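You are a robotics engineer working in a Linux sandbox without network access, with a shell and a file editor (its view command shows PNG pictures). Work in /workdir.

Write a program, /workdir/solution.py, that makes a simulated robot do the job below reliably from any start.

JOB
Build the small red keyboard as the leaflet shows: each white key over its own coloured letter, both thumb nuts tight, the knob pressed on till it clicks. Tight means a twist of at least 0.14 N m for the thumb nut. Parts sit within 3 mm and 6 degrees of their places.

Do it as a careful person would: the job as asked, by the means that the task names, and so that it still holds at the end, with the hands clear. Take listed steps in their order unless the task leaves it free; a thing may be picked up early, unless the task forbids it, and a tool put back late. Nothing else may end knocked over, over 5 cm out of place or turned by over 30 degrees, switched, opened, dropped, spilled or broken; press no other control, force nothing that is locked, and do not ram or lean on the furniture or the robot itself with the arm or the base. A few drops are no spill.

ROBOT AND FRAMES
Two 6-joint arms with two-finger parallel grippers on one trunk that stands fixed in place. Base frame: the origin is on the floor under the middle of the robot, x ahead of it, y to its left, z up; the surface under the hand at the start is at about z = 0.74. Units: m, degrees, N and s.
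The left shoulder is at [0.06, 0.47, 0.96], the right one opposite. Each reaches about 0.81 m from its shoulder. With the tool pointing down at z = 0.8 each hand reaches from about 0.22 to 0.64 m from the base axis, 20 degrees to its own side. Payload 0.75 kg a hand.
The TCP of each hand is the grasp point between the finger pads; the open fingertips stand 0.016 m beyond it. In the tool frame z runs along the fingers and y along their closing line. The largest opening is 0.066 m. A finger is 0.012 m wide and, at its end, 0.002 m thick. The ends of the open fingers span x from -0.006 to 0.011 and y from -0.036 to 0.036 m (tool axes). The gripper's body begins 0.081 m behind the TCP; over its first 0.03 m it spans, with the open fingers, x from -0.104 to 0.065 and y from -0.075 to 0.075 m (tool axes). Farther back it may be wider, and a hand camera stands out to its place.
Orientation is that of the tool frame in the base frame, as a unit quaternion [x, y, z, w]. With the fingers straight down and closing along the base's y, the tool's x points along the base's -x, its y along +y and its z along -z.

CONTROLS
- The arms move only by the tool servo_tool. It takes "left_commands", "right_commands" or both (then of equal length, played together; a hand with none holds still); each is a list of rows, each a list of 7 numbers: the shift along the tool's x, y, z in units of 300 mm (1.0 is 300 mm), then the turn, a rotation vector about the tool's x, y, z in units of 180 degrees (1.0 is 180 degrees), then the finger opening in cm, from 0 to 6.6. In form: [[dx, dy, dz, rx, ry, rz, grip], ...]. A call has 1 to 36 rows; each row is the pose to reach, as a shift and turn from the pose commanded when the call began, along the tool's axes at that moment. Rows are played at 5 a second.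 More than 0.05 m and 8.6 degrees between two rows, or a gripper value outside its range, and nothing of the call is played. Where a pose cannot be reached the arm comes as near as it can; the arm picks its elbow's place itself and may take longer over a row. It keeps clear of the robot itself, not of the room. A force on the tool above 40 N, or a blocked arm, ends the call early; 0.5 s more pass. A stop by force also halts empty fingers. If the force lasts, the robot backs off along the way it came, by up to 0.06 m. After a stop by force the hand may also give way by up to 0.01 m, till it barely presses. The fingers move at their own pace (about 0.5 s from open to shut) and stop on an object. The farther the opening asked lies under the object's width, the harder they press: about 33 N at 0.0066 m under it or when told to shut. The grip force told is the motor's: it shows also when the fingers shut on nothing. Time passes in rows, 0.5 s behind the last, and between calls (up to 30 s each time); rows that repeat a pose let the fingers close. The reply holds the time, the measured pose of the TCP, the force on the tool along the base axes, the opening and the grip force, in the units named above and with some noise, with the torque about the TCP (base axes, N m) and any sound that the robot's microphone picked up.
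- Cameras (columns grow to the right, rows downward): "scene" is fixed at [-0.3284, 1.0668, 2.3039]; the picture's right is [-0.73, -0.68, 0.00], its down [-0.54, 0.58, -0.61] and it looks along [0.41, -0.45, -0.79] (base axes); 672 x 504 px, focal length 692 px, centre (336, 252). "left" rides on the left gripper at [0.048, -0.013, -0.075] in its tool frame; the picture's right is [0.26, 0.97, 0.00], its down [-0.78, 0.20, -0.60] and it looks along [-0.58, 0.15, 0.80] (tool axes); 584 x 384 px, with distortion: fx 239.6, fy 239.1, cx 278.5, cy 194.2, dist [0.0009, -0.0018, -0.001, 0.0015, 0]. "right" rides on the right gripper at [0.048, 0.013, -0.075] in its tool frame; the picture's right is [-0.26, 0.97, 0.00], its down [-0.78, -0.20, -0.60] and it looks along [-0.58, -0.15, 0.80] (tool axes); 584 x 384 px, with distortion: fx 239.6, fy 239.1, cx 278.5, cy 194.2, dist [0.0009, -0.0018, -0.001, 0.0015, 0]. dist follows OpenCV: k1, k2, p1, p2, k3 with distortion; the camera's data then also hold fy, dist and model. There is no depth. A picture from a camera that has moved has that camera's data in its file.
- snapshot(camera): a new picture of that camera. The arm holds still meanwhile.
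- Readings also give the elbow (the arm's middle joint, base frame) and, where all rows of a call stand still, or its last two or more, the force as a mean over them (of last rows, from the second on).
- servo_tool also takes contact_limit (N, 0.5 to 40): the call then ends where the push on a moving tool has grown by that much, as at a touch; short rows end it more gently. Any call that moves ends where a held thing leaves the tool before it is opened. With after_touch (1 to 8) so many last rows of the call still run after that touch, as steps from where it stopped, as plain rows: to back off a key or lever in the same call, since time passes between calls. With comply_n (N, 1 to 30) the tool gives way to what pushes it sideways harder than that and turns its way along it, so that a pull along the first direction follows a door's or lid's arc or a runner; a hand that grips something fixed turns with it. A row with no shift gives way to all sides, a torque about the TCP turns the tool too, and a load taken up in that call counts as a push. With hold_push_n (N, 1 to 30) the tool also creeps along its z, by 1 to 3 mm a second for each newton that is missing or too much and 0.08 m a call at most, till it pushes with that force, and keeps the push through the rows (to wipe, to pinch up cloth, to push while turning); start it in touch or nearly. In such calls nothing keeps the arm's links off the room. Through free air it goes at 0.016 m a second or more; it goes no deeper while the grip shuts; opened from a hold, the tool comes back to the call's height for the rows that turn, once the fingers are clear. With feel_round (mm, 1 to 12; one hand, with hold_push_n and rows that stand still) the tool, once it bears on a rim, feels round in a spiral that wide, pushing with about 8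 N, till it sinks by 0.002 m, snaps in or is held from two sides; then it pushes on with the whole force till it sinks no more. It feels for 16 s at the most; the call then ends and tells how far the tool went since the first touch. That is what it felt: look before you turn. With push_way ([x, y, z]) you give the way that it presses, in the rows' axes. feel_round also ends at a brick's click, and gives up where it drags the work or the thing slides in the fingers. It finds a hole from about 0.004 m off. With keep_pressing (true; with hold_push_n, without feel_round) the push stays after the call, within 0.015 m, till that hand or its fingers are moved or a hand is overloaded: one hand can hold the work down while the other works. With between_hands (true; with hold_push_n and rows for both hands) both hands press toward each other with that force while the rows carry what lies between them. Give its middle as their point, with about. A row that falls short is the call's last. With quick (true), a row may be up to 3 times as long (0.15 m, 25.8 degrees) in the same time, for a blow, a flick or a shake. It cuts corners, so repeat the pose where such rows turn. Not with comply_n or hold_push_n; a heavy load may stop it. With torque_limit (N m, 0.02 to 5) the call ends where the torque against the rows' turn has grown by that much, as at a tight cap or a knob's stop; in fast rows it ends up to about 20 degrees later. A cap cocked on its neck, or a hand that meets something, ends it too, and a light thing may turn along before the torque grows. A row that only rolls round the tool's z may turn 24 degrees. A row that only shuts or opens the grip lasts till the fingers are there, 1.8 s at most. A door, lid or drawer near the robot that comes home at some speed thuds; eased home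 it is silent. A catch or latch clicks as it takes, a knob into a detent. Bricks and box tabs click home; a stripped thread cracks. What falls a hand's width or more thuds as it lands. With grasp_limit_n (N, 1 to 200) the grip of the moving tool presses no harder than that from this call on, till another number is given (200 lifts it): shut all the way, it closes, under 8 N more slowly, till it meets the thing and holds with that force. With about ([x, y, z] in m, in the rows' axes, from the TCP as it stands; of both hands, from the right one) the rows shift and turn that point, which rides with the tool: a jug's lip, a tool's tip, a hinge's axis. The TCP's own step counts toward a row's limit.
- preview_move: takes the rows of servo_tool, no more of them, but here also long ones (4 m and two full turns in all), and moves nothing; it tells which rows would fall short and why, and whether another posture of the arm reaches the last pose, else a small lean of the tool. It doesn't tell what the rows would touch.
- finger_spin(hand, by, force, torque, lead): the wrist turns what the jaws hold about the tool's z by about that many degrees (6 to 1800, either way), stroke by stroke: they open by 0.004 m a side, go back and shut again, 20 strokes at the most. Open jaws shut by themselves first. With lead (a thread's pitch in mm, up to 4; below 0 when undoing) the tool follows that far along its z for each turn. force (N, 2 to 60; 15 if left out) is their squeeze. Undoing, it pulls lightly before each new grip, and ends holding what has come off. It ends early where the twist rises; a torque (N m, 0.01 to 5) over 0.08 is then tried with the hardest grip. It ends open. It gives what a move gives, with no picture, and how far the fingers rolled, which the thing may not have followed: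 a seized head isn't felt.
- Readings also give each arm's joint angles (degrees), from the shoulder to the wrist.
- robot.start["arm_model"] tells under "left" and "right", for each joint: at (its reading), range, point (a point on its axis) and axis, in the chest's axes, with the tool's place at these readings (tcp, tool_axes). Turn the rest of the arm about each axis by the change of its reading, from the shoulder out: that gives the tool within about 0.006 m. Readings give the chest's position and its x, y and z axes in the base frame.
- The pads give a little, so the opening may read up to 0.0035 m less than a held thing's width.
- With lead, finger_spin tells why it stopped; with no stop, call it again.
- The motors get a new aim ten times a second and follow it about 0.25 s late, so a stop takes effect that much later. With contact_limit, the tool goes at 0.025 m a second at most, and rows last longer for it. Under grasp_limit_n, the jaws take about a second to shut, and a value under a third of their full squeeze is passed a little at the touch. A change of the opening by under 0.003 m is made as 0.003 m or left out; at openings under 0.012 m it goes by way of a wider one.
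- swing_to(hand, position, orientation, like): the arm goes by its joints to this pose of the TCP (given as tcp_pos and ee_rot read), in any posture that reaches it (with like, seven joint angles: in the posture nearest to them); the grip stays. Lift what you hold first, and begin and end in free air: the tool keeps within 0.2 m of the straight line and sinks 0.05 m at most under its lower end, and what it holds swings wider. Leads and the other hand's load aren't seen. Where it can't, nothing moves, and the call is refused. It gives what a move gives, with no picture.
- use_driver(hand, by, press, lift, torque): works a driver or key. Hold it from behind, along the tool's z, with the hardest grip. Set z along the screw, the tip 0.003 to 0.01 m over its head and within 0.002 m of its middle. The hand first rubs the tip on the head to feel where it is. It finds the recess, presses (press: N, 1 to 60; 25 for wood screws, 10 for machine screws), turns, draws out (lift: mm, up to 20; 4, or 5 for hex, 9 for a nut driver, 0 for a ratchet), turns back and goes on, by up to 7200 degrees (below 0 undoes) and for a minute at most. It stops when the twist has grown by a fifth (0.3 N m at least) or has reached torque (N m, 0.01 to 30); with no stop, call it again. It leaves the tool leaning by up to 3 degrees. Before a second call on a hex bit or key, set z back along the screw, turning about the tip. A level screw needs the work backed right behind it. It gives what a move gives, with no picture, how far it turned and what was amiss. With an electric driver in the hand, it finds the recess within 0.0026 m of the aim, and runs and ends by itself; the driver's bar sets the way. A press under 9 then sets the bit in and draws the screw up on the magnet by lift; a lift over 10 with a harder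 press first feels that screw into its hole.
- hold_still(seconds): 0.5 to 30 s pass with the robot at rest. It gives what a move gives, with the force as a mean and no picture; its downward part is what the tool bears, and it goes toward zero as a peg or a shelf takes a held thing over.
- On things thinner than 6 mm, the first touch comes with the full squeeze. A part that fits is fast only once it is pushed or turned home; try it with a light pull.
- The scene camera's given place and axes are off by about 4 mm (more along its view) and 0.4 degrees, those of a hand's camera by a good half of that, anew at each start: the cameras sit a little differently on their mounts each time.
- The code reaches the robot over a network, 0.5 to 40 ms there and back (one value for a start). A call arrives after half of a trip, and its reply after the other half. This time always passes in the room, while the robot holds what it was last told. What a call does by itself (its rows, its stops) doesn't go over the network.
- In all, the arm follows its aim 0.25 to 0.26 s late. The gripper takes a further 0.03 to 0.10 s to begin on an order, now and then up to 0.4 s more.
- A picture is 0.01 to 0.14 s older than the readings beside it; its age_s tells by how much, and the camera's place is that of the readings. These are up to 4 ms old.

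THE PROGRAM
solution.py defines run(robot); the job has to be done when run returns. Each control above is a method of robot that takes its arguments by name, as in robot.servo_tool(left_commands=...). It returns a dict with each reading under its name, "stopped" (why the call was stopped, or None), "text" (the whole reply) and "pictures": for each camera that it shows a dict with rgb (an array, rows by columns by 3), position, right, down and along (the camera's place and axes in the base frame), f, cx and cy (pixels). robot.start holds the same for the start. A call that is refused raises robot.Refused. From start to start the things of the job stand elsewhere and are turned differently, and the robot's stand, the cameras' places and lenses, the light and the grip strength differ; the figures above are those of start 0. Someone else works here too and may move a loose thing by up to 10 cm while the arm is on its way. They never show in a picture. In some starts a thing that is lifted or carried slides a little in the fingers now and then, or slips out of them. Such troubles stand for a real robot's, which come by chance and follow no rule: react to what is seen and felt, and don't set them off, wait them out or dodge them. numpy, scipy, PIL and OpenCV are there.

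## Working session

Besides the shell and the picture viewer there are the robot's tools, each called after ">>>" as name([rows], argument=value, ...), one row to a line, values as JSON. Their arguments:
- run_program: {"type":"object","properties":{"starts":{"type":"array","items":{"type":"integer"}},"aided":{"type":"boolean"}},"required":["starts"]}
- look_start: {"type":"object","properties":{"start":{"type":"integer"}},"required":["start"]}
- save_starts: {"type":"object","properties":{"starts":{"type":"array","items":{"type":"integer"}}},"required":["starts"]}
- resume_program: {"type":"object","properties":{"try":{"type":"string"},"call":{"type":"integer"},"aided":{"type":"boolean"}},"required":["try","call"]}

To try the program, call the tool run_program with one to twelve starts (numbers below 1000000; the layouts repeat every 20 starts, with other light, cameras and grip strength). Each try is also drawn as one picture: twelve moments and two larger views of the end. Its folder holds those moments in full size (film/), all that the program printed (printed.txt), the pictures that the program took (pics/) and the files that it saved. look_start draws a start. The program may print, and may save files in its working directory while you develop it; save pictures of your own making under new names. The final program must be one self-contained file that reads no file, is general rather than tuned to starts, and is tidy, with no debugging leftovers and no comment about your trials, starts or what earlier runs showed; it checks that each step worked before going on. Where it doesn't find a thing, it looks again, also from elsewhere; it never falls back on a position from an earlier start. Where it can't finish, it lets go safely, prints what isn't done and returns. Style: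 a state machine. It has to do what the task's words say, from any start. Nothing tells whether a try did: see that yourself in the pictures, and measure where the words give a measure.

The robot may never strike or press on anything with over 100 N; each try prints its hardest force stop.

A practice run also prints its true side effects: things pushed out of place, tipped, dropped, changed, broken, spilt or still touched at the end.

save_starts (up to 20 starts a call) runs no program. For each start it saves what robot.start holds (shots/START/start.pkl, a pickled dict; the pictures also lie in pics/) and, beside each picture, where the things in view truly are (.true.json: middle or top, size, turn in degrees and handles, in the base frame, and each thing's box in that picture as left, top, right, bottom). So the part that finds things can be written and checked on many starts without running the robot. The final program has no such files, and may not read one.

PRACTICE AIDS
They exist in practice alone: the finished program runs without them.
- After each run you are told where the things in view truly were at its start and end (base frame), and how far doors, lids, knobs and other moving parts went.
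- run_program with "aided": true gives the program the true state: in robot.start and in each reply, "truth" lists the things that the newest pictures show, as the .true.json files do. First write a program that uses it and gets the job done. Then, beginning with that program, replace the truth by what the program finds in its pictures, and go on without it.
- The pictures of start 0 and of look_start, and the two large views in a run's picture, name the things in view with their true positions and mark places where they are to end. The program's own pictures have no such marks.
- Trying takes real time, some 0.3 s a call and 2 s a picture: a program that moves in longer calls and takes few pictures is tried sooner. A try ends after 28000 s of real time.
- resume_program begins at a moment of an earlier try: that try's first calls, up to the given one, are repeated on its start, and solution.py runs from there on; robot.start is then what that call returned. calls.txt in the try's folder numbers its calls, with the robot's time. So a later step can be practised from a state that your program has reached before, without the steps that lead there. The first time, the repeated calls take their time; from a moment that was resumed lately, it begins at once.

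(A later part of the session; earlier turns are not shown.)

>>> run_program(starts=[140,142,143,144,147,154,152,158], aided=true)

```text
start 140: the program ran to its end; ended at 966 s after 429 calls; force stops 0; side effects: none; picture: runs/031_start140/film.png
truly, at the start (base frame, m): small keyboard case middle [0.418, 0.274, 0.77], turned -93.0 degrees; piano key middle [0.481, 0.628, 0.756], turned -94.0 degrees; piano key middle [0.481, -0.016, 0.756], turned -92.0 degrees; piano key middle [0.47, 0.464, 0.756], turned -94.0 degrees; piano key middle [0.512, -0.158, 0.756], turned -98.0 degrees; piano key middle [0.49, 0.728, 0.756], turned 72.0 degrees; piano key middle [0.483, 0.083, 0.756], turned -92.0 degrees; piano key middle [0.476, 0.546, 0.756], turned -94.0 degrees; wide piano key middle [0.479, -0.065, 0.756], turned -92.0 degrees; piano key middle [0.484, 0.669, 0.762], turned -94.0 degrees; piano key middle [0.478, 0.587, 0.762], turned -94.0 degrees; piano key middle [0.473, 0.505, 0.762], turned -94.0 degrees; piano key middle [0.482, 0.033, 0.762], turned -92.0 degrees; piano key middle [0.362, -0.1, 0.762], turned 31.0 degrees; key rail middle [0.368, 0.594, 0.753], turned -94.0 degrees; thumb nut middle [0.556, 0.045, 0.752], turned -141.0 degrees
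truly, at the end (base frame, m): small keyboard case middle [0.416, 0.275, 0.77], turned -94.0 degrees; piano key middle [0.481, 0.628, 0.756], turned -94.0 degrees; piano key middle [0.481, -0.016, 0.756], turned -92.0 degrees; piano key middle [0.47, 0.464, 0.756], turned -94.0 degrees; piano key middle [0.512, -0.158, 0.756], turned -98.0 degrees; piano key middle [0.49, 0.728, 0.756], turned 72.0 degrees; piano key middle [0.483, 0.083, 0.756], turned -92.0 degrees; piano key middle [0.476, 0.546, 0.756], turned -94.0 degrees; wide piano key middle [0.479, -0.065, 0.756], turned -92.0 degrees; piano key middle [0.484, 0.669, 0.762], turned -94.0 degrees; piano key middle [0.478, 0.587, 0.762], turned -94.0 degrees; piano key middle [0.473, 0.505, 0.762], turned -94.0 degrees; piano key middle [0.482, 0.033, 0.762], turned -92.0 degrees; piano key middle [0.362, -0.1, 0.762], turned 31.0 degrees; key rail middle [0.452, 0.272, 0.783], turned 86.0 degrees; thumb nut middle [0.459, 0.38, 0.797], turned 77.0 degrees
sim 966 calls 429 real 1522 cpu 123 left 0 troubles 1

start 142: the program ran to its end; ended at 951 s after 428 calls; force stops 0; side effects: none; picture: runs/031_start142/film.png
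truly, at the start (base frame, m): small keyboard case middle [0.439, 0.226, 0.77], turned -85.0 degrees; piano key middle [0.486, 0.57, 0.756], turned -98.0 degrees; piano key middle [0.485, -0.045, 0.756], turned -92.0 degrees; piano key middle [0.463, 0.408, 0.756], turned -98.0 degrees; piano key middle [0.483, -0.22, 0.756], turned -129.0 degrees; piano key middle [0.497, 0.651, 0.756], turned -98.0 degrees; piano key middle [0.489, 0.053, 0.756], turned -92.0 degrees; piano key middle [0.475, 0.489, 0.756], turned -98.0 degrees; wide piano key middle [0.483, -0.094, 0.756], turned -92.0 degrees; piano key middle [0.492, 0.611, 0.762], turned -98.0 degrees; piano key middle [0.48, 0.529, 0.762], turned -98.0 degrees; piano key middle [0.469, 0.448, 0.762], turned -98.0 degrees; piano key middle [0.487, 0.004, 0.762], turned -92.0 degrees; piano key middle [0.481, -0.143, 0.762], turned -92.0 degrees; key rail middle [0.365, 0.609, 0.753], turned 82.0 degrees; thumb nut middle [0.37, 0.015, 0.752], turned 120.0 degrees
truly, at the end (base frame, m): small keyboard case middle [0.437, 0.227, 0.77], turned -86.0 degrees; piano key middle [0.486, 0.57, 0.756], turned -98.0 degrees; piano key middle [0.485, -0.045, 0.756], turned -92.0 degrees; piano key middle [0.463, 0.408, 0.756], turned -98.0 degrees; piano key middle [0.483, -0.22, 0.756], turned -129.0 degrees; piano key middle [0.497, 0.651, 0.756], turned -98.0 degrees; piano key middle [0.489, 0.053, 0.756], turned -92.0 degrees; piano key middle [0.475, 0.489, 0.756], turned -98.0 degrees; wide piano key middle [0.483, -0.094, 0.756], turned -92.0 degrees; piano key middle [0.492, 0.611, 0.762], turned -98.0 degrees; piano key middle [0.48, 0.529, 0.762], turned -98.0 degrees; piano key middle [0.469, 0.448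, 0.762], turned -98.0 degrees; piano key middle [0.487, 0.004, 0.762], turned -92.0 degrees; piano key middle [0.481, -0.143, 0.762], turned -92.0 degrees; key rail middle [0.474, 0.23, 0.783], turned -86.0 degrees; thumb nut middle [0.465, 0.338, 0.797], turned -88.0 degrees
sim 951 calls 428 real 1496 cpu 132 left 0 troubles 0

start 143: the program ran to its end; ended at 988 s after 443 calls; force stops 0; side effects: none; picture: runs/031_start143/film.png
truly, at the start (base frame, m): small keyboard case middle [0.376, 0.226, 0.77], turned -91.0 degrees; piano key middle [0.397, 0.589, 0.756], turned -84.0 degrees; piano key middle [0.449, -0.05, 0.756], turned -90.0 degrees; piano key middle [0.415, 0.426, 0.756], turned -84.0 degrees; piano key middle [0.448, -0.198, 0.756], turned -90.0 degrees; piano key middle [0.388, 0.67, 0.756], turned -84.0 degrees; piano key middle [0.45, 0.048, 0.756], turned -90.0 degrees; piano key middle [0.406, 0.507, 0.756], turned -84.0 degrees; wide piano key middle [0.449, -0.099, 0.756], turned -90.0 degrees; piano key middle [0.393, 0.63, 0.762], turned -84.0 degrees; piano key middle [0.413, 0.549, 0.762], turned 105.0 degrees; piano key middle [0.41, 0.467, 0.762], turned -84.0 degrees; piano key middle [0.449, -0.001, 0.762], turned -90.0 degrees; piano key middle [0.404, -0.16, 0.762], turned 92.0 degrees; key rail middle [0.291, 0.536, 0.753], turned -84.0 degrees; thumb nut middle [0.327, -0.104, 0.752], turned -109.0 degrees
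truly, at the end (base frame, m): small keyboard case middle [0.376, 0.226, 0.77], turned -91.0 degrees; piano key middle [0.397, 0.589, 0.756], turned -84.0 degrees; piano key middle [0.449, -0.05, 0.756], turned -90.0 degrees; piano key middle [0.415, 0.426, 0.756], turned -84.0 degrees; piano key middle [0.448, -0.198, 0.756], turned -90.0 degrees; piano key middle [0.388, 0.67, 0.756], turned -84.0 degrees; piano key middle [0.45, 0.048, 0.756], turned -90.0 degrees; piano key middle [0.406, 0.507, 0.756], turned -84.0 degrees; wide piano key middle [0.449, -0.099, 0.756], turned -90.0 degrees; piano key middle [0.393, 0.63, 0.762], turned -84.0 degrees; piano key middle [0.413, 0.549, 0.762], turned 105.0 degrees; piano key middle [0.41, 0.467, 0.762], turned -84.0 degrees; piano key middle [0.449, -0.001, 0.762], turned -90.0 degrees; piano key middle [0.404, -0.16, 0.762], turned 92.0 degrees; key rail middle [0.413, 0.225, 0.783], turned 89.0 degrees; thumb nut middle [0.414, 0.334, 0.797], turned -41.0 degrees
sim 988 calls 443 real 1578 cpu 135 left 0 troubles 1

start 144: the program ran to its end; ended at 1001 s after 458 calls; force stops 0; side effects: none; picture: runs/031_start144/film.png
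truly, at the start (base frame, m): small keyboard case middle [0.445, 0.234, 0.77], turned -86.0 degrees; piano key middle [0.447, 0.586, 0.756], turned -86.0 degrees; piano key middle [0.486, -0.056, 0.756], turned -89.0 degrees; piano key middle [0.459, 0.423, 0.756], turned -86.0 degrees; piano key middle [0.487, -0.204, 0.756], turned -89.0 degrees; piano key middle [0.441, 0.668, 0.756], turned -86.0 degrees; piano key middle [0.484, 0.042, 0.756], turned -89.0 degrees; piano key middle [0.453, 0.505, 0.756], turned -86.0 degrees; wide piano key middle [0.486, -0.106, 0.756], turned -89.0 degrees; piano key middle [0.444, 0.627, 0.762], turned -86.0 degrees; piano key middle [0.45, 0.545, 0.762], turned -86.0 degrees; piano key middle [0.456, 0.464, 0.762], turned -86.0 degrees; piano key middle [0.507, -0.013, 0.762], turned -91.0 degrees; piano key middle [0.487, -0.155, 0.762], turned -89.0 degrees; key rail middle [0.339, 0.537, 0.753], turned -86.0 degrees; thumb nut middle [0.377, -0.01, 0.752], turned 160.0 degrees
truly, at the end (base frame, m): small keyboard case middle [0.445, 0.234, 0.77], turned -86.0 degrees; piano key middle [0.447, 0.586, 0.756], turned -86.0 degrees; piano key middle [0.486, -0.056, 0.756], turned -89.0 degrees; piano key middle [0.459, 0.423, 0.756], turned -86.0 degrees; piano key middle [0.487, -0.204, 0.756], turned -89.0 degrees; piano key middle [0.441, 0.668, 0.756], turned -86.0 degrees; piano key middle [0.484, 0.042, 0.756], turned -89.0 degrees; piano key middle [0.453, 0.505, 0.756], turned -86.0 degrees; wide piano key middle [0.486, -0.106, 0.756], turned -89.0 degrees; piano key middle [0.444, 0.627, 0.762], turned -86.0 degrees; piano key middle [0.45, 0.545, 0.762], turned -86.0 degrees; piano key middle [0.456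, 0.464, 0.762], turned -86.0 degrees; piano key middle [0.507, -0.013, 0.762], turned -91.0 degrees; piano key middle [0.487, -0.155, 0.762], turned -89.0 degrees; key rail middle [0.481, 0.237, 0.783], turned 94.0 degrees; thumb nut middle [0.474, 0.345, 0.797], turned -46.0 degrees
sim 1001 calls 458 real 1574 cpu 140 left 0 troubles 1

start 147: the program ran to its end; ended at 954 s after 426 calls; force stops 0; side effects: none; picture: runs/031_start147/film.png
truly, at the start (base frame, m): small keyboard case middle [0.406, 0.275, 0.77], turned -91.0 degrees; piano key middle [0.42, 0.611, 0.756], turned -96.0 degrees; piano key middle [0.443, -0.004, 0.756], turned -76.0 degrees; piano key middle [0.401, 0.448, 0.756], turned -96.0 degrees; piano key middle [0.479, -0.148, 0.756], turned -76.0 degrees; piano key middle [0.429, 0.693, 0.756], turned -96.0 degrees; piano key middle [0.419, 0.091, 0.756], turned -76.0 degrees; piano key middle [0.41, 0.53, 0.756], turned -96.0 degrees; wide piano key middle [0.455, -0.052, 0.756], turned -76.0 degrees; piano key middle [0.424, 0.652, 0.762], turned -96.0 degrees; piano key middle [0.415, 0.571, 0.762], turned -96.0 degrees; piano key middle [0.406, 0.489, 0.762], turned -96.0 degrees; piano key middle [0.431, 0.043, 0.762], turned -76.0 degrees; piano key middle [0.487, -0.099, 0.762], turned 106.0 degrees; key rail middle [0.305, 0.583, 0.753], turned -96.0 degrees; thumb nut middle [0.303, 0.073, 0.752], turned 26.0 degrees
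truly, at the end (base frame, m): small keyboard case middle [0.405, 0.276, 0.77], turned -92.0 degrees; piano key middle [0.42, 0.611, 0.756], turned -96.0 degrees; piano key middle [0.443, -0.004, 0.756], turned -76.0 degrees; piano key middle [0.401, 0.448, 0.756], turned -96.0 degrees; piano key middle [0.479, -0.148, 0.756], turned -76.0 degrees; piano key middle [0.429, 0.693, 0.756], turned -96.0 degrees; piano key middle [0.419, 0.091, 0.756], turned -76.0 degrees; piano key middle [0.41, 0.53, 0.756], turned -96.0 degrees; wide piano key middle [0.455, -0.052, 0.756], turned -76.0 degrees; piano key middle [0.424, 0.652, 0.762], turned -96.0 degrees; piano key middle [0.415, 0.571, 0.762], turned -96.0 degrees; piano key middle [0.406, 0.489, 0.762], turned -96.0 degrees; piano key middle [0.431, 0.043, 0.762], turned -76.0 degrees; piano key middle [0.487, -0.099, 0.762], turned 106.0 degrees; key rail middle [0.442, 0.276, 0.783], turned 88.0 degrees; thumb nut middle [0.445, 0.383, 0.797], turned -176.0 degrees
sim 954 calls 426 real 1477 cpu 131 left 0 troubles 1

start 154: the program ran to its end; ended at 943 s after 425 calls; force stops 0; side effects: none; picture: runs/031_start154/film.png
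truly, at the start (base frame, m): small keyboard case middle [0.413, 0.28, 0.77], turned -90.0 degrees; piano key middle [0.425, 0.653, 0.756], turned -89.0 degrees; piano key middle [0.397, -0.01, 0.756], turned 109.0 degrees; piano key middle [0.427, 0.489, 0.756], turned -89.0 degrees; piano key middle [0.438, -0.152, 0.756], turned -80.0 degrees; piano key middle [0.444, 0.728, 0.756], turned -92.0 degrees; piano key middle [0.287, 0.027, 0.756], turned 1.0 degrees; piano key middle [0.426, 0.571, 0.756], turned -89.0 degrees; wide piano key middle [0.42, -0.055, 0.756], turned -80.0 degrees; piano key middle [0.425, 0.694, 0.762], turned -89.0 degrees; piano key middle [0.426, 0.612, 0.762], turned -89.0 degrees; piano key middle [0.427, 0.53, 0.762], turned -89.0 degrees; piano key middle [0.402, 0.042, 0.762], turned -80.0 degrees; piano key middle [0.48, -0.096, 0.762], turned -61.0 degrees; key rail middle [0.315, 0.611, 0.753], turned -89.0 degrees; thumb nut middle [0.289, 0.135, 0.746], turned -74.0 degrees
truly, at the end (base frame, m): small keyboard case middle [0.411, 0.281, 0.77], turned -90.0 degrees; piano key middle [0.425, 0.653, 0.756], turned -89.0 degrees; piano key middle [0.397, -0.01, 0.756], turned 109.0 degrees; piano key middle [0.427, 0.489, 0.756], turned -89.0 degrees; piano key middle [0.438, -0.152, 0.756], turned -80.0 degrees; piano key middle [0.444, 0.728, 0.756], turned -92.0 degrees; piano key middle [0.287, 0.027, 0.756], turned 1.0 degrees; piano key middle [0.426, 0.571, 0.756], turned -89.0 degrees; wide piano key middle [0.42, -0.055, 0.756], turned -80.0 degrees; piano key middle [0.425, 0.694, 0.762], turned -89.0 degrees; piano key middle [0.426, 0.612, 0.762], turned -89.0 degrees; piano key middle [0.427, 0.53, 0.762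], turned -89.0 degrees; piano key middle [0.402, 0.042, 0.762], turned -80.0 degrees; piano key middle [0.48, -0.096, 0.762], turned -61.0 degrees; key rail middle [0.447, 0.28, 0.783], turned 90.0 degrees; thumb nut middle [0.448, 0.389, 0.797], turned 59.0 degrees
sim 942 calls 425 real 1447 cpu 134 left 0 troubles 0

start 152: the program ran to its end; ended at 976 s after 438 calls; force stops 0; side effects: none; picture: runs/031_start152/film.png
truly, at the start (base frame, m): small keyboard case middle [0.41, 0.29, 0.77], turned -91.0 degrees; piano key middle [0.428, 0.616, 0.756], turned -90.0 degrees; piano key middle [0.429, 0.01, 0.756], turned -89.0 degrees; piano key middle [0.428, 0.452, 0.756], turned -90.0 degrees; piano key middle [0.491, -0.16, 0.756], turned -112.0 degrees; piano key middle [0.421, 0.736, 0.755], turned 43.0 degrees; piano key middle [0.459, 0.111, 0.756], turned 105.0 degrees; piano key middle [0.428, 0.534, 0.756], turned -90.0 degrees; wide piano key middle [0.429, -0.04, 0.756], turned -89.0 degrees; piano key middle [0.428, 0.657, 0.762], turned -90.0 degrees; piano key middle [0.479, 0.568, 0.762], turned 96.0 degrees; piano key middle [0.428, 0.493, 0.762], turned -90.0 degrees; piano key middle [0.493, 0.052, 0.762], turned 104.0 degrees; piano key middle [0.482, -0.092, 0.762], turned -101.0 degrees; key rail middle [0.318, 0.727, 0.753], turned 91.0 degrees; thumb nut middle [0.294, -0.026, 0.75], turned 92.0 degrees
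truly, at the end (base frame, m): small keyboard case middle [0.41, 0.291, 0.77], turned -91.0 degrees; piano key middle [0.428, 0.616, 0.756], turned -90.0 degrees; piano key middle [0.429, 0.01, 0.756], turned -89.0 degrees; piano key middle [0.428, 0.452, 0.756], turned -90.0 degrees; piano key middle [0.491, -0.16, 0.756], turned -112.0 degrees; piano key middle [0.421, 0.736, 0.755], turned 43.0 degrees; piano key middle [0.459, 0.111, 0.756], turned 105.0 degrees; piano key middle [0.428, 0.534, 0.756], turned -90.0 degrees; wide piano key middle [0.429, -0.04, 0.756], turned -89.0 degrees; piano key middle [0.428, 0.657, 0.762], turned -90.0 degrees; piano key middle [0.479, 0.568, 0.762], turned 96.0 degrees; piano key middle [0.428, 0.493, 0.762], turned -90.0 degrees; piano key middle [0.493, 0.052, 0.762], turned 104.0 degrees; piano key middle [0.482, -0.092, 0.762], turned -101.0 degrees; key rail middle [0.447, 0.29, 0.783], turned -91.0 degrees; thumb nut middle [0.448, 0.399, 0.797], turned 82.0 degrees
sim 976 calls 438 real 1474 cpu 136 left 0 troubles 0

start 158: the program ran to its end; ended at 857 s after 424 calls; force stops 0; side effects: none; picture: runs/031_start158/film.png
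truly, at the start (base frame, m): small keyboard case middle [0.462, 0.185, 0.77], turned -94.0 degrees; piano key middle [0.473, 0.545, 0.756], turned -91.0 degrees; piano key middle [0.476, -0.098, 0.756], turned -97.0 degrees; piano key middle [0.47, 0.381, 0.756], turned -91.0 degrees; piano key middle [0.394, -0.254, 0.756], turned -79.0 degrees; piano key middle [0.475, 0.627, 0.756], turned -91.0 degrees; piano key middle [0.523, -0.005, 0.756], turned -106.0 degrees; piano key middle [0.472, 0.463, 0.756], turned -91.0 degrees; wide piano key middle [0.47, -0.147, 0.756], turned -97.0 degrees; piano key middle [0.474, 0.586, 0.762], turned -91.0 degrees; piano key middle [0.472, 0.504, 0.762], turned -91.0 degrees; piano key middle [0.471, 0.422, 0.762], turned -91.0 degrees; piano key middle [0.359, -0.059, 0.762], turned -11.0 degrees; piano key middle [0.465, -0.196, 0.762], turned -97.0 degrees; key rail middle [0.36, 0.547, 0.753], turned -87.0 degrees; thumb nut middle [0.37, -0.136, 0.752], turned -111.0 degrees
truly, at the end (base frame, m): small keyboard case middle [0.481, 0.167, 0.77], turned -86.0 degrees; piano key middle [0.473, 0.545, 0.756], turned -91.0 degrees; piano key middle [0.476, -0.098, 0.756], turned -97.0 degrees; piano key middle [0.47, 0.381, 0.756], turned -91.0 degrees; piano key middle [0.394, -0.254, 0.756], turned -79.0 degrees; piano key middle [0.475, 0.627, 0.756], turned -91.0 degrees; piano key middle [0.523, -0.005, 0.756], turned -106.0 degrees; piano key middle [0.472, 0.463, 0.756], turned -91.0 degrees; wide piano key middle [0.47, -0.147, 0.756], turned -97.0 degrees; piano key middle [0.474, 0.586, 0.762], turned -91.0 degrees; piano key middle [0.472, 0.504, 0.762], turned -91.0 degrees; piano key middle [0.471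, 0.422, 0.762], turned -91.0 degrees; piano key middle [0.359, -0.059, 0.762], turned -11.0 degrees; piano key middle [0.465, -0.196, 0.762], turned -97.0 degrees; key rail middle [0.518, 0.169, 0.783], turned 94.0 degrees; thumb nut middle [0.51, 0.277, 0.797], turned 64.0 degrees
sim 857 calls 424 real 1288 cpu 138 left 2 troubles 13
```

```bash
cd /workdir; cat runs/031_start158/dev.txt | head -150; grep '!!!' runs/031_*/dev.txt
```

```text
0 CALIBRATE
48 SURVEY
    offsets [array([-0.6,  0.3, -0.8,  0.4,  2.5,  1.4]), array([ 0.5, -0.2,  0. , -0.2, -0.7, -1.6])] 14
    stock 17 [('E', [467, 384, 757], 1), ("C'", [471, -145, 757], 0), ('B', [467, 466, 757], 0), ('D', [476, -96, 757], 0), ('F', [395, -252, 756], 0), ('C', [468, 548, 757], 0), ('G', [469, 633, 756], 16), ('A', [522, -2, 757], 0), ('knob', [548, -205, 754], 0), ('rail', [355, 549, 754], 0), ('nut', [396, -183, 753], 0), ('nut', [370, -134, 753], 0), ('black', [465, -194, 762], 0), ('black', [467, 507, 763], 0), ('black', [468, 589, 763], 0), ('black', [359, -57, 762], 0), ('black', [467, 425, 763], 0)]
    stock 17 []
100 DRAW_NEAR
100 CHOOSE rail
    plan rail [355.2 549.  754.1] tilt 0 left cost 1.7 tips [ 0. 65.  4.] pitch 0 open 36 
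100 INSPECT
    [103] seen 0.80/221 [ 0.2  0.5 -0.1 -0.3 -0.3 -0.1]
    plan rail [355.3 549.5 754. ] tilt 0 left cost 1.7 tips [ 0. 65.  4.] pitch 0 open 36 
103 PICK
    [107] hover 0.76/231 [-0.  -0.   0.9  0.4  0.1  0.1]
    settle 3 calls 0.69
    gap 20.9 at [-0.4  0.7  0.4 -0.1 -0.2  0.1]
113 ALIGN
    [122] see_load 0.78/170 [ 0.1 -0.2 -0.4 -0.1 -1.2 -0.1]
    held True [-0.2  0.2 -0.3  1.2  0.1 -0.1]
    [122] follow_case 0.79/376 [ 0.2 -0.5  0.9 -0.1  0.1 -0.3]
    settle 8 calls 0.60
130 INSERT
    off seat [1.4 0.1]
    [134] see_load 0.82/159 [ 0.1 -0.  -0.   0.1 -0.1  0.1]
    held True [-0.2  0.2 -0.2  1.3 -0.1 -0. ]
    off seat [1.1 1. ]
136 CHECK
    [141] follow_case 0.80/285 [-0.   0.5  1.6  0.   0.   0.2]
    [141] seen_in_seat 0.79/176 [ 0.1 -0.2  0.2 -0.3 -0.2 -0. ]
    off seat [0.3 0.7]
    off seat [0.3 0.7]
141 CHOOSE left thumb nut
    plan nut [ 370.3 -133.7  753.4] tilt 0 right cost 3.7 tips [0. 0. 4.] pitch 0 open 36 rest [389.9   0.  746. ] tilt 0
141 INSPECT
    [146] seen 0.79/36 [-0.2 -0.   0.2 -0.2 -0.2  0. ]
    plan nut [ 370.1 -133.7  753.6] tilt 0 right cost 3.7 tips [0. 0. 4.] pitch 0 open 36 rest [389.9   0.  746. ] tilt 0
146 PICK
    [150] hover 0.79/38 [ 0.3  0.1 -0.   0.1  0.   0. ]
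    settle 2 calls 0.46
    gap 21.8 at [ 0.6 -1.   0.6 -0.   0.2  0.3]
155 SET_DOWN
    [160] see_load 0.81/35 [ 0.1 -0.  -0.1  0.3 -0.3 -0. ]
    held True [ 0.6 -0.   0.5 -0.3  0.3 -0. ]
164 CHOOSE left thumb nut
    plan nut [389.9   0.  752.5] tilt 0 left cost 0.2 tips [0. 0. 4.] pitch 0 open 36 
164 INSPECT
    [169] seen 0.78/36 [-0.5  2.  -0.5  0.2  0.   0.1]
    plan nut [391.7   1.  752. ] tilt 0 left cost 0.2 tips [0. 0. 4.] pitch 0 open 36 
169 PICK
    [173] hover 0.75/38 [ 0.1 -0.2  0.3  0.   0.1  0. ]
    settle 3 calls 0.74
    gap 21.8 at [ 0.6 -0.3  3.   0.1  0.2  0. ]
180 ALIGN
    [187] see_load 0.81/36 [-0.1 -0.1 -0.2  0.4  0.3  0. ]
    held True [0.5 0.  2.8 0.3 0.4 0. ]
    [187] follow_case 0.75/472 [-0.2 -0.3  1.   0.1  0.   0.1]
    settle 3 calls 0.24
190 THREAD
    [194] see_load 0.76/36 [-0.1  0.1  0.1  0.3 -0.2  0. ]
    held True [ 0.5 -0.1  2.8  0.1  0.8  0. ]
    off seat [0.6 0.8]
195 RUN_DOWN
    [201] stroke [125.    0.  285.    8.2   0.1] turned 285 False tips [0.2 0.5 5.3]
    [205] stroke [125.    0.  285.    8.2   0.1] turned 285 False tips [-0.1  0.4  5.2]
    [209] stroke [125.    0.  285.    8.2   0.1] turned 285 False tips [-0.4  1.2  5. ]
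    [213] stroke [125.    0.  285.    8.2   0.1] turned 285 False tips [-0.4  1.3  4.5]
    [217] stroke [125.    0.  285.    8.2   0.1] turned 285 False tips [-0.6  0.8  4.2]
    [223] stroke [125.    0.  285.    8.2   0.1] turned 285 False tips [-0.5 -1.7  3.7]
      [226]  stopped in row 24 (left hand): the torque grew by the amount asked; the commanded pose is now the measured one
    [227] stroke [125.    0.  285.    8.2   0.1] turned 188 True tips [-1.2 -1.   3.3]
227 TIGHTEN
    [229] follow_case 0.74/576 [-0.9 -0.3  0.9  0.1  0.2  0.1]
    [235] stroke [-110.     2.5   15.     1.5    0.5] turned 13 False tips [ 1.2 -1.1  1.2]
    [241] stroke [-70.    2.5  15.    1.5   0.5] turned 14 False tips [3.  0.5 5.2]
    [245] stroke [-30.    2.5  15.    1.5   0.5] turned 15 False tips [1.7 1.6 5.1]
    [251] stroke [10.   2.5 15.   1.5  0.5] turned 15 False tips [1.  1.9 5.6]
      [256]  stopped in row 6 (left hand): the torque grew by the amount asked; the commanded pose is now the measured one
    [257] stroke [50.   2.5 24.   1.5  0.2] turned 6 True tips [-1.2  1.5  3.5]
    [263] stroke [120.    2.5  12.    1.5   0.5] turned 12 False tips [-3.  -0.7  0.6]
264 CHECK
    [268] follow_case 0.80/446 [0.9 0.2 0.7 0.  0.  0.3]
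    [268] seen_in_seat 0.83/38 [-0.2 -0.2  0.8  2.4 -0.2 -0. ]
    off seat [0.3 0.8]
    off seat [0.3 0.8]
268 CHOOSE right thumb nut
    plan nut [ 395.8 -183.1  752.7] tilt 0 right cost 3.9 tips [0. 0. 4.] pitch 0 open 36 rest [389.5   0.  746. ] tilt 0
268 INSPECT
    [272] seen 0.77/36 [ 0.5 -0.1 -0.4  0.1 -0.   0.2]
    plan nut [ 396.3 -183.2  752.3] tilt 0 right cost 3.9 tips [0. 0. 4.] pitch 0 open 36 rest [389.5   0.  746. ] tilt 0
272 PICK
    [277] hover 0.76/38 [-0.1  0.   0.3 -0.  -0.1 -0. ]
    settle 2 calls 0.53
    gap 21.8 at [ 0.5  0.2  0.8 -0.2  0.1 -0.4]
282 SET_DOWN
    [288] see_load 0.81/35 [-0.  -0.   0.8  0.4  0.1 -0. ]
    held True [ 0.3  0.   1.7  0.1  0.4 -0. ]
292 CHOOSE right thumb nut
    plan nut [389.5   0.  752.5] tilt 0 left cost 0.1 tips [0. 0. 4.] pitch 0 open 36 
292 INSPECT
    [298] seen 0.73/36 [ 0.9 -0.7 -0.7  0.2  0.  -0. ]
    plan nut [389.   -1.  751.8] tilt 0 left cost 0.2 tips [0. 0. 4.] pitch 0 open 36 
298 PICK
    [303] hover 0.75/38 [ 0.4 -0.1  0.3  0.1  0.   0. ]
    settle 3 calls 0.63
    gap 21.4 at [ 1.3 -0.8  2.1  0.3  0.1 -0.1]
309 ALIGN
    [316] see_load 0.80/36 [-0.1  0.3  0.3  0.3 -0.1  0. ]
    held True [ 1.6 -0.1  2.5 -0.1  0.3  0. ]
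    [316] follow_case 0.76/385 [-0.4 -0.7  0.5  0.   0.2  0.3]
    settle 5 calls 0.51
321 THREAD
    [325] see_load 0.77/35 [ 0.1  0.   0.4 -0.3 -0.4  0. ]
    held True [ 1.7 -0.2  2.9 -0.5 -0.   0. ]
    off seat [0.5 1. ]
326 RUN_DOWN
    [332] stroke [125.    0.  285.    8.2   0.1] turned 285 False tips [ 0.1 -0.1  4.4]
    [336] stroke [125.    0.  285.    8.2   0.1] turned 285 False tips [-0.1  0.3  6.9]
      [341]  stopped in row 2 (left hand): the torque grew by the amount asked; the commanded pose is now the measured one
    [342] stroke [125.    0.  285.    8.2   0.1] turned 1 True tips [-2.1  0.   0. ]
342 TIGHTEN
    [344] follow_case 0.71/612 [ 0.5 -0.6  0.7  0.3  0.2 -0.2]
!!! 348 tighten: the nut is not between the fingers
348 RECOVER
350 FIND_NUT
    [357] follow_case 0.69/529 [ 0.3 -0.3  1.9 -0.1  0.   0.1]
    [357] seen_in_seat 0.79/38 [-0.2 -0.1  2.3  1.7 -0.1  0. ]
    off seat [0.2 2.3]
    off seat [0.2 2.3]
!!! 357 find_nut: a pose is out of reach
357 RECOVER
357 FIND_NUT
    [363] follow_case 0.70/524 [ 0.4 -0.6  1.7 -0.1  0.   0.1]
    [363] seen_in_seat 0.80/38 [-0.2 -0.1  2.2  1.5 -0.1  0. ]
    off seat [0.2 2.2]
    off seat [0.2 2.2]
!!! 363 find_nut: a pose is out of reach
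363 RECOVER
363 FIND_NUT
    [369] follow_case 0.70/531 [ 0.6 -0.7  1.8 -0.1  0.   0.1]
    [369] seen_in_seat 0.79/38 [-0.2 -0.1  2.3  1.6 -0.1 -0. ]
    off seat [0.3 2.3]
    off seat [0.3 2.3]
!!! 369 find_nut: a pose is out of reach
369 RECOVER
369 FIND_NUT
    [375] follow_case 0.69/526 [ 0.7 -0.3  1.7 -0.1  0.   0. ]
    [375] seen_in_seat 0.78/38 [-0.2 -0.1  2.4  1.5 -0.2  0. ]
    off seat [0.3 2.4]
    off seat [0.3 2.4]
!!! 375 find_nut: a pose is out of reach
375 RECOVER
runs/031_start140/dev.txt:!!! 298 thread: the nut has not found its thread
runs/031_start140/dev.txt:!!! 429 The keyboard is built.
runs/031_start142/dev.txt:!!! 428 The keyboard is built.
runs/031_start143/dev.txt:!!! 422 press: the knob has not clicked
runs/031_start143/dev.txt:!!! 443 The keyboard is built.
runs/031_start144/dev.txt:!!! 147 align: the part has slipped from the fingers
runs/031_start144/dev.txt:!!! 458 The keyboard is built.
runs/031_start147/dev.txt:!!! 128 insert: the part has not found its way in
runs/031_start147/dev.txt:!!! 426 The keyboard is built.
runs/031_start152/dev.txt:!!! 438 The keyboard is built.
runs/031_start154/dev.txt:!!! 425 The keyboard is built.
runs/031_start158/dev.txt:!!! 348 tighten: the nut is not between the fingers
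runs/031_start158/dev.txt:!!! 357 find_nut: a pose is out of reach
runs/031_start158/dev.txt:!!! 363 find_nut: a pose is out of reach
runs/031_start158/dev.txt:!!! 369 find_nut: a pose is out of reach
runs/031_start158/dev.txt:!!! 375 find_nut: a pose is out of reach
runs/031_start158/dev.txt:!!! 381 find_nut: a pose is out of reach
runs/031_start158/dev.txt:!!! 387 find_nut: a pose is out of reach
runs/031_start158/dev.txt:!!! 393 find_nut: a pose is out of reach
runs/031_start158/dev.txt:!!! 399 find_nut: a pose is out of reach
runs/031_start158/dev.txt:!!! 405 find_nut: a pose is out of reach
runs/031_start158/dev.txt:!!! 411 find_nut: a pose is out of reach
runs/031_start158/dev.txt:!!! 417 find_nut: a pose is out of reach
runs/031_start158/dev.txt:!!! 423 find_nut: a pose is out of reach
runs/031_start158/dev.txt:!!! 424 Not done: right thumb nut, knob
```

```bash
cd /workdir; wc -l src/*.py; cat src/80_builder.py
```

```text
  109 src/10_geometry.py
  125 src/20_shapes.py
   94 src/25_parts.py
  179 src/40_vision.py
  108 src/45_search.py
  168 src/47_detect.py
  255 src/50_arm.py
   45 src/55_calibration.py
  205 src/60_bench.py
  238 src/70_planner.py
  444 src/80_builder.py
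 1970 total
# ---------------------------------------------------------------------------
# The job, as a state machine: each state is a method that gives the next one.
# ---------------------------------------------------------------------------

class Step:
    """A part's seat in the case's frame and the holes that lead it there.

    At `over` the seat the holes are just clear of their pins; the fingertips have to stay `tips` over it.
    """

    def __init__(self, name, kind, seat, holes, over, tips=0.0):
        self.name, self.kind, self.seat, self.holes, self.over, self.tips = name, kind, seat, holes, over, tips


STEPS = (
    [Step(f'white key {note}', note, shift(x, -20, BED), [(sum(TAILS[note]) / 2, 56.5, 0), (0, -35.5, 0)], 22.5, 22)
     for note, x in WHITE_PLACES.items()]
    + [Step(f'black key {number}', 'black', shift(x, 5, BED), [(0, 31.5, 0), (0, -26.5, 0)], 22.5, 22.5)
       for number, x in enumerate(BLACK_PLACES, 1)]
    + [Step('rail', 'rail', shift(0, PIN_ROW, DECK) @ turn(Z, 90), [(0, STUD_SPAN, 0), (0, -STUD_SPAN, 0)], 26, 13)]
    + [Step(f'{side} thumb nut', 'nut', shift(x, PIN_ROW, DECK + 14), [(0, 0, 0)], 11.3)
       for side, x in (('left', -STUD_SPAN), ('right', STUD_SPAN))]
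    + [Step('knob', 'knob', shift(*SHAFT, 39.5), [(0, 0, 0)], 11.3)])

PADS, IN_HAND = shift(z=12), stiffness([3, 0.7, 3], [2, 4, 1.2])
ON_PINS = stiffness([0.2, 0.3, 4], [3, 0.4, 0.25])
WOUND_BACK, STROKE, THREAD, ROUND_NUT, TIGHT, TOO_TIGHT = 125.0, 285.0, 5.0, 40.0, 0.17, 0.45
ENTRY, SLOT_AIMS = 8.0, ((-1.0, 0.4), (-0.4, 0.8), (-1.4, 0.2), (0.3, 0.4))
TROUBLES_PER_STEP, SEARCHES = 14, 6


class Builder:
    def __init__(self, robot):
        self.robot, self.bench, self.steps = robot, Bench(robot), list(STEPS)
        self.part = self.plan = self.origin = self.focus = self.yaw = None
        self.pictures, self.failed, self.troubles, self.misses, self.searches = [], [], 0, 0, 0
        self.resume = self.calibrate

    def run(self):
        state = self.calibrate
        while state:
            try:
                state = state()
            except (Trouble, self.robot.Refused) as trouble:
                self.troubles += 1
                print(f'{state.__name__}: {trouble}')
                state = self.recover if self.troubles < TROUBLES_PER_STEP + 4 else None
        print('Not done: ' + ', '.join(step.name for step in self.steps) if self.steps else 'The keyboard is built.')

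    @property
    def step(self):
        return self.steps[0]

    # Getting to know the bench

    def calibrate(self):
        bench = self.bench
        if not bench.sightings:
            bench.sight_case(bench.left.look())
        for arm in bench.arms:
            for picture in bench.tour(arm, CASE_VIEWS[arm.side]):
                bench.sight_case(picture)
            if sum(sighting.picture.arm is arm for sighting in bench.sightings) < 2:
                raise Trouble(f'the {arm.side} camera does not make out the case')
        self.resume = self.survey
        return self.survey

    def survey(self):
        bench = self.bench
        areas = bench.side_areas(0)
        bench.sight_keys(areas)
        bench.take_stock(areas, False)
        bench.find_boards(areas)
        bench.take_stock(areas, True)
        self.resume = self.draw_near
        return self.draw_near

    def draw_near(self):
        """Pull the case by its front lip if the left arm cannot get over its far stud."""
        bench, arm = self.bench, self.bench.left
        far_stud = shift(STUD_SPAN, PIN_ROW, 100) @ DOWN
        pull = next((pull for pull in range(44) if arm.chain.spare_reach(bench.case.pose @ shift(y=-pull) @ far_stud) > 12), 44)
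        self.resume = self.choose
        if pull:
            lip = bench.case.pose @ shift(0, -93.35, BED + 1.5) @ turn(Z, 180) @ DOWN @ shift(*-TIP)
            arm.opening = 24
            bench.travel(arm, shift(z=30) @ lip)
            arm.settle(shift(z=8) @ lip, [TIP], 1)
            arm.move(lip, pace=3, learn=0)
            arm.grip(0)
            arm.move(shift(*-pull * bench.case.pose[:3, 1]) @ lip, pace=3, learn=0)
            arm.relax()
            arm.grip(20)
            bench.find_case_again()
        return self.choose

    def search(self):
        """Look for missing parts: near where one was last, then everywhere, and again from other sides."""
        bench = self.bench
        if self.searches == SEARCHES:
            print(f'{self.step.name}: not found')
            return self.finish
        yaw = (0, 60, -60)[self.searches // 2]
        if self.searches % 2 == 0 and self.focus is not None:
            areas = [bench.area_round(self.focus, yaw)]
        else:
            areas = bench.side_areas(yaw)
            bench.find_boards(areas)
            areas.append(bench.area_round(bench.case.middle, yaw))
        self.searches += 1
        for area in areas:
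            bench.revise(*area)
        bench.take_stock([(pictures, centre + up * Z, span) for pictures, centre, span in areas for up in (0, 27, 42)], True)
        return self.choose

    # Fetching a part

    def plan_for(self, part):
        return Planner(self.bench, part, self.step.seat, self.failed).best()

    def from_seat(self):
        """From the part's middle to where that is to be."""
        return self.part.middle - apply(self.bench.case.pose @ self.step.seat, self.part.body.centre)

    def choose(self):
        """Take the next part; one that lies on the case comes before others of its kind."""
        if not self.steps or self.troubles >= TROUBLES_PER_STEP:
            return self.finish
        parts = [thing for thing in self.bench.loose if thing.kind == self.step.kind]
        parts = list(filter(self.bench.on_case, parts)) or parts
        for self.part in sorted(parts, key=lambda part: (part is not self.part, -part.middle[1])):
            if np.linalg.norm(self.from_seat() * (1, 1, 0.4 if self.step.kind == 'nut' else 1)) < 4:
                return self.find_nut if self.step.kind == 'nut' else self.check
            self.plan = self.plan_for(self.part)
            if self.plan:
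                return self.inspect
        if parts:
            self.focus = parts[0].middle
            print(f'{self.step.name}: no way to grip it')
        return self.search

    def forget_part(self):
        self.focus, self.resume = self.part.middle, self.choose
        self.bench.things.remove(self.part)
        return self.search

    def inspect(self):
        """Look at the part from near by, and plan anew from what is seen."""
        bench, part, arm = self.bench, self.part, self.plan.arm
        arm.opening = FULLY_OPEN
        self.pictures = []
        for yaw, tilt in ((0, 5), (70, 15)):
            self.pictures.append(bench.look_at(arm, part.middle, yaw, tilt, 175))
            found = best_reading(self.pictures, part, bench.scene(part), True)
            if found.score > (CONVINCING if part.kind in ROUND else 0.55) and upright(found.pose):
                break
        if found.score < BELIEVABLE:
            bench.doubted.append(part)
            return self.forget_part()
        part.pose = found.pose
        for other in bench.loose:
            if other is not part and np.linalg.norm(other.middle - part.middle) < 90:
                found = best_reading(self.pictures, other, bench.scene(other), False)
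                other.pose = found.pose if found.score > 0.5 else other.pose
        self.plan = self.plan_for(part)
        return self.pick if self.plan else self.choose

    def pick(self):
        bench, part, arm, grasp = self.bench, self.part, self.plan.arm, self.plan.grasp
        part.pose = part.pose @ self.plan.symmetry
        tips = apply(part.pose @ grasp.tool, TIP)
        clear = Relief(bench.case.middle, bench.scene()).highest(tips, grasp.opening / 2 + 12) - tips[2] + 5
        arm.opening = grasp.opening
        bench.travel(arm, shift(z=max(clear + 12, HOVER)) @ part.pose @ grasp.tool)
        found = fit_part([arm.look()], part.kind, part.pose, bench.scene(part), stiffness([3, 3, 1], [0.7, 0.7, 1.5]))
        if found.score < 0.3:
            bench.rise(arm)
            self.failed.append(grasp)
            return self.forget_part()
        part.pose = found.pose
        goal = part.pose @ grasp.tool
        self.failed.append(grasp)
        arm.settle(shift(z=clear) @ goal, [TIP], 0.7)
        arm.move(goal, pace=3, learn=0.8)
        if arm.tool[2, 3] > goal[2, 3] + 1.5:
            arm.move(goal, pace=1, learn=0)
        if arm.tool[2, 3] > goal[2, 3] + 3:
            raise Trouble('the fingers do not get down beside the part')
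        self.close_on_part(arm, grasp)
        self.failed.pop()
        self.origin, self.misses = part.pose, 0
        arm.move(shift(z=clear + 5) @ arm.tool, pace=6)
        return self.carry_on()

    def close_on_part(self, arm, grasp):
        arm.grip(0, grasp_limit_n=200)
        if not -4 < arm.gap - grasp.width < 7:
            raise Trouble('the fingers have not closed on the part')
        arm.load, arm.held = self.part, inverse(grasp.tool)
        arm.held[[0, 2], 3] = (inverse(arm.tool) @ self.part.pose)[[0, 2], 3]

    def carry_on(self):
        return self.align if self.plan.rest is None else self.hand_over if self.plan.onward else self.set_down

    def see_load(self, arm):
        """Find from a new picture how the part sits in the fingers; tells whether it could be made out."""
        picture, part = arm.look(), arm.load
        self.pictures = [picture]

        def fitted(along=0.0, deeper=0.0, pitch=0.0):
            in_pads = shift(along, 0, deeper) @ turn(Y, pitch) @ inverse(PADS) @ arm.held
            return fit([picture], part.body, picture.tool @ PADS @ in_pads, carried(IN_HAND, in_pads), self.bench.scene(part), 20)

        found = fitted()
        if found.score < 0.68:
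            slid = [fitted(*slide) for slide in product((-8, 0, 8), (0, 6), range(-40, 41, 10))]
            found = max([found] + slid, key=lambda other: other.score * min(1, other.extent / 25) + 0.05 * (other is found))
        if found.score > 0.5:
            arm.held, part.pose = inverse(picture.tool) @ found.pose, found.pose
        return found.score > 0.5

    def let_go(self, arm, slack):
        arm.load = None
        arm.grip(arm.gap + 2 * slack)

    def hand_over(self):
        """Hold the part out in the air, and take it by its top with the other hand."""
        bench, part, onward = self.bench, self.part, self.plan.onward
        giver, taker, grasp = self.plan.arm, onward.arm, onward.grasp
        bench.travel(giver, self.plan.rest @ self.plan.grasp.tool)
        self.see_load(giver)
        taker.opening = grasp.opening
        taker.move(part.pose @ grasp.tool @ shift(z=-BACK_OFF))
        found = fit([taker.look()], part.body, part.pose, stiffness(4, 2), [(finger_body(giver.gap), giver.tool)], 20)
        if found.score < 0.4:
            raise Trouble('the part is not to be seen in the other hand')
        taker.move(found.pose @ grasp.tool @ shift(z=-25), pace=6)
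        taker.move(found.pose @ grasp.tool, pace=3, learn=0)
        part.pose = found.pose
        self.close_on_part(taker, grasp)
        self.plan, self.origin, self.misses = onward, onward.rest, 0
        self.let_go(giver, 7)
        bench.get_clear(giver)
        return self.set_down

    def set_down(self):
        """Lay the held part down, with the fingertips clear of the ground."""
        bench, arm, part, rest = self.bench, self.plan.arm, self.part, self.plan.rest
        planned = rest @ self.plan.grasp.tool
        bench.travel(arm, bench.raised(arm, planned, HOVER + 10))
        self.see_load(arm)
        goal = rest @ inverse(arm.held) if arm.reaches(rest @ inverse(arm.held)) else planned
        lowest = apply(goal, np.vstack([apply(arm.held, part.body.corners), TIP + 2 * Z]))[:, 2].min()
        goal = shift(z=apply(rest, part.body.corners)[:, 2].min() - lowest + 0.3) @ goal
        arm.move(bench.raised(arm, goal, 25), pace=8)
        with suppress(Stopped):
            arm.move(goal, pace=3, learn=0)
        self.let_go(arm, (self.plan.grasp.opening - self.plan.grasp.width) / 2)
        part.pose, self.troubles = rest, self.troubles + 1
        arm.move(bench.raised(arm, arm.tool, part.top - apply(arm.tool, TIP)[2] + 8), pace=5)
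        return self.choose

    # Building a part in

    def goal(self, height):
        """The tool's pose that holds the part so far over its seat; each try aims a little otherwise at a narrow slot."""
        arm = self.bench.left
        aim = SLOT_AIMS[self.misses] if self.step.kind == 'black' and height > ENTRY else (0, 0)
        T = self.bench.case.pose @ shift(*aim, height) @ self.step.seat
        if self.step.kind in ROUND:
            T = T @ turn(Z, self.yaw)
        return T @ inverse(arm.held)

    def align(self):
        """Bring the held part to rest just over its pins."""
        bench, arm, step = self.bench, self.bench.left, self.step
        if step.kind in ROUND:
            self.yaw = 0.0
            T = self.goal(step.over)
            self.yaw = wrapped(heading(arm.rolled(T, WOUND_BACK if step.kind == 'nut' else 55)[:3, 0]) - heading(T[:3, 0]))
        bench.travel(arm, self.goal(step.over + 14))
        if not self.see_load(arm) or degrees_between(arm.held[:3, 2], -Z) > (7 if step.kind in ROUND else 12):
            raise Trouble('the part does not sit in the fingers as it should')
        if not bench.follow_case(self.pictures[0]):
            bench.find_case_again()
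            raise Trouble('the case was not where it had been')
        arm.settle(self.goal(step.over), apply(arm.held, step.holes), 0.45)
        return {'nut': self.thread, 'knob': self.press}.get(step.kind, self.insert)

    def off_seat(self, height=0.0):
        """How far the worst of the part's holes is beside and above a place over its seat."""
        seat = self.bench.case.pose @ shift(z=height) @ self.step.seat
        off = apply(self.part.pose, self.step.holes) - apply(seat, self.step.holes)
        return np.linalg.norm(off[:, :2], axis=1).max(), off[:, 2].max()

    def seen_on_pins(self, height, within):
        return self.see_load(self.bench.left) and max(self.off_seat(height)) < within

    def withdraw(self):
        arm = self.bench.left
        arm.move(self.bench.raised(arm, arm.tool, 25), pace=6)
        return self.check

    def insert(self):
        arm = self.bench.left
        height = max(1.0, self.step.tips - apply(inverse(arm.held), TIP)[2])
        arm.move(self.goal(self.step.over - ENTRY), pace=1.6, learn=0)
        if self.off_seat(self.step.over - ENTRY)[1] > 2.5:
            raise Trouble('the part has not found its way in')
        arm.move(self.goal(height), pace=1.6, learn=0)
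        if not self.seen_on_pins(height, 3.5):
            raise Trouble('the part has not gone onto its pins')
        self.let_go(arm, 3)
        self.part.pose = self.bench.case.pose @ self.step.seat
        return self.withdraw

    def seen_in_seat(self, within):
        """Look at a slant whether the part sits on its pins, at most so far over its seat."""
        bench, arm, part = self.bench, self.bench.left, self.part
        arm.opening = FULLY_OPEN
        for yaw in (-60, 50, -90) if part.kind in NOTES + ('black',) else (0, 50, -50):
            picture = bench.look_at(arm, apply(bench.case.pose @ self.step.seat, part.body.centre), yaw, -15, 170)
            bench.follow_case(picture)
            found = fit([picture], part.body, bench.case.pose @ self.step.seat, ON_PINS, bench.scene(part), 14)
            part.pose = found.pose
            if found.score > 0.55 and self.off_seat()[0] < 3 and -3 < self.off_seat()[1] < within:
                return True
        self.troubles += 1
        print(f'{self.step.name}: not seen in its seat')
        return False

    def check(self):
        if not self.seen_in_seat(2.5 if self.step.kind in ROUND else 4.2):
            return self.forget_part()
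        self.part.seat = self.steps.pop(0).seat
        self.bench.place_case(self.bench.case.pose)
        self.failed, self.troubles, self.searches, self.resume = [], 0, 0, self.choose
        return self.choose

    def press(self):
        """Push the knob onto its shaft till it clicks."""
        arm = self.bench.left
        arm.move(self.goal(6.5), pace=1, learn=0)
        clicked = any(self.off_seat()[0] < 4 and arm.push(force) for force in (10, 16, 22))
        arm.relax()
        self.see_load(arm)
        if self.off_seat()[0] > 4 or (not clicked and self.off_seat()[1] > 1.5):
            raise Trouble('the knob has not clicked')
        self.let_go(arm, 6)
        return self.withdraw

    # The thumb nuts

    def round_nut(self, roll, deeper=0.0):
        """The tool's pose round the nut on its stud, with the nut so far from the tool's axis toward the pads' middle."""
        nut = self.bench.case.pose @ self.step.seat
        return self.bench.left.rolled(nut @ shift(z=5) @ DOWN @ shift(*-TIP), roll) @ shift(x=-deeper)

    def stroke(self, start, deeper, degrees, pace, torque):
        """Grip the nut with the last joint at start, turn it and let go; tells whether the twist rose by so much."""
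        arm, goal = self.bench.left, self.round_nut(start, deeper)
        arm.roll_to(start)
        if np.linalg.norm(apply(arm.tool, TIP) - apply(goal, TIP)) > 1.7:
            arm.move(goal, pace=1.5, learn=0.4)
            arm.relax()
        arm.grip(0)
        stopped = arm.gap > 17 and not arm.roll(degrees, pace, torque_limit=torque)
        if arm.gap < 17:
            raise Trouble('the nut is not between the fingers')
        arm.grip(ROUND_NUT)
        return stopped

    def thread(self):
        """Set the nut on its stud and give it the first turn, in which it finds the thread."""
        arm = self.bench.left
        arm.move(self.goal(THREAD - 1), pace=1, learn=0)
        arm.roll(STROKE, 8.2, torque_limit=0.1)
        if not self.seen_on_pins(THREAD - 0.5, 2.4):
            arm.roll_to(WOUND_BACK)
            raise Trouble('the nut has not found its thread')
        arm.load, self.part.seat, self.resume = None, self.step.seat, self.find_nut
        arm.grip(ROUND_NUT)
        return self.run_down

    def find_nut(self):
        """Look whether the nut is on its stud, and bring the open fingers round it again."""
        arm = self.bench.left
        self.bench.find_case_again()
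        if not self.seen_in_seat(THREAD + 3):
            return self.forget_part()
        self.part.seat, self.resume = self.step.seat, self.find_nut
        goal, arm.opening = self.round_nut(WOUND_BACK), ROUND_NUT
        self.bench.travel(arm, shift(z=30) @ goal)
        arm.settle(shift(z=17) @ goal, [TIP], 0.8)
        arm.move(goal, pace=3, learn=0)
        return self.run_down

    def run_down(self):
        """Spin the nut down its stud till the twist rises."""
        if not any(self.stroke(WOUND_BACK, 0, STROKE, 8.2, 0.07) for _ in range(11)):
            raise Trouble('the nut does not come to a stop')
        return self.tighten

    def tighten(self):
        """Turn the nut in short strokes till the pads slip, and try its twist.

        The hand springs back after a stop, so a plain stroke comes last.
        """
        self.bench.follow_case(self.bench.left.look())
        for start in (-110, -70, -30, 10):
            self.stroke(start, 2.5, 15, 1.5, TOO_TIGHT)
        if not any(self.stroke(start, 2.5, 24, 1.5, TIGHT) for start in (50, 85)):
            raise Trouble('the nut is not tight yet')
        self.stroke(120, 2.5, 12, 1.5, TOO_TIGHT)
        return self.withdraw

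    # Ending

    def recover(self):
        """After a trouble: get clear, and go on with what is still in the hand or look what has become of it."""
        bench, giving_up = self.bench, self.troubles >= TROUBLES_PER_STEP
        for arm in sorted(bench.arms, key=lambda arm: arm.load is not None):
            lost = arm.load and arm.gap < EMPTY_GAP
            if lost or (not arm.load and arm.opening == 0):
                self.let_go(arm, 5)
            bench.get_clear(arm)
            if lost and np.linalg.norm(self.from_seat()[:2]) < 30:
                return self.find_nut if self.step.kind == 'nut' else self.check
            if lost:
                return self.forget_part()
            if arm.load:
                self.misses += 1
                if self.misses >= len(SLOT_AIMS) or giving_up:
                    self.plan.rest, self.plan.onward = self.origin, None
                return self.carry_on()
        return self.finish if giving_up else self.resume

    def finish(self):
        for arm in self.bench.arms:
            self.bench.park(arm)


def run(robot):
    Builder(robot).run()
```

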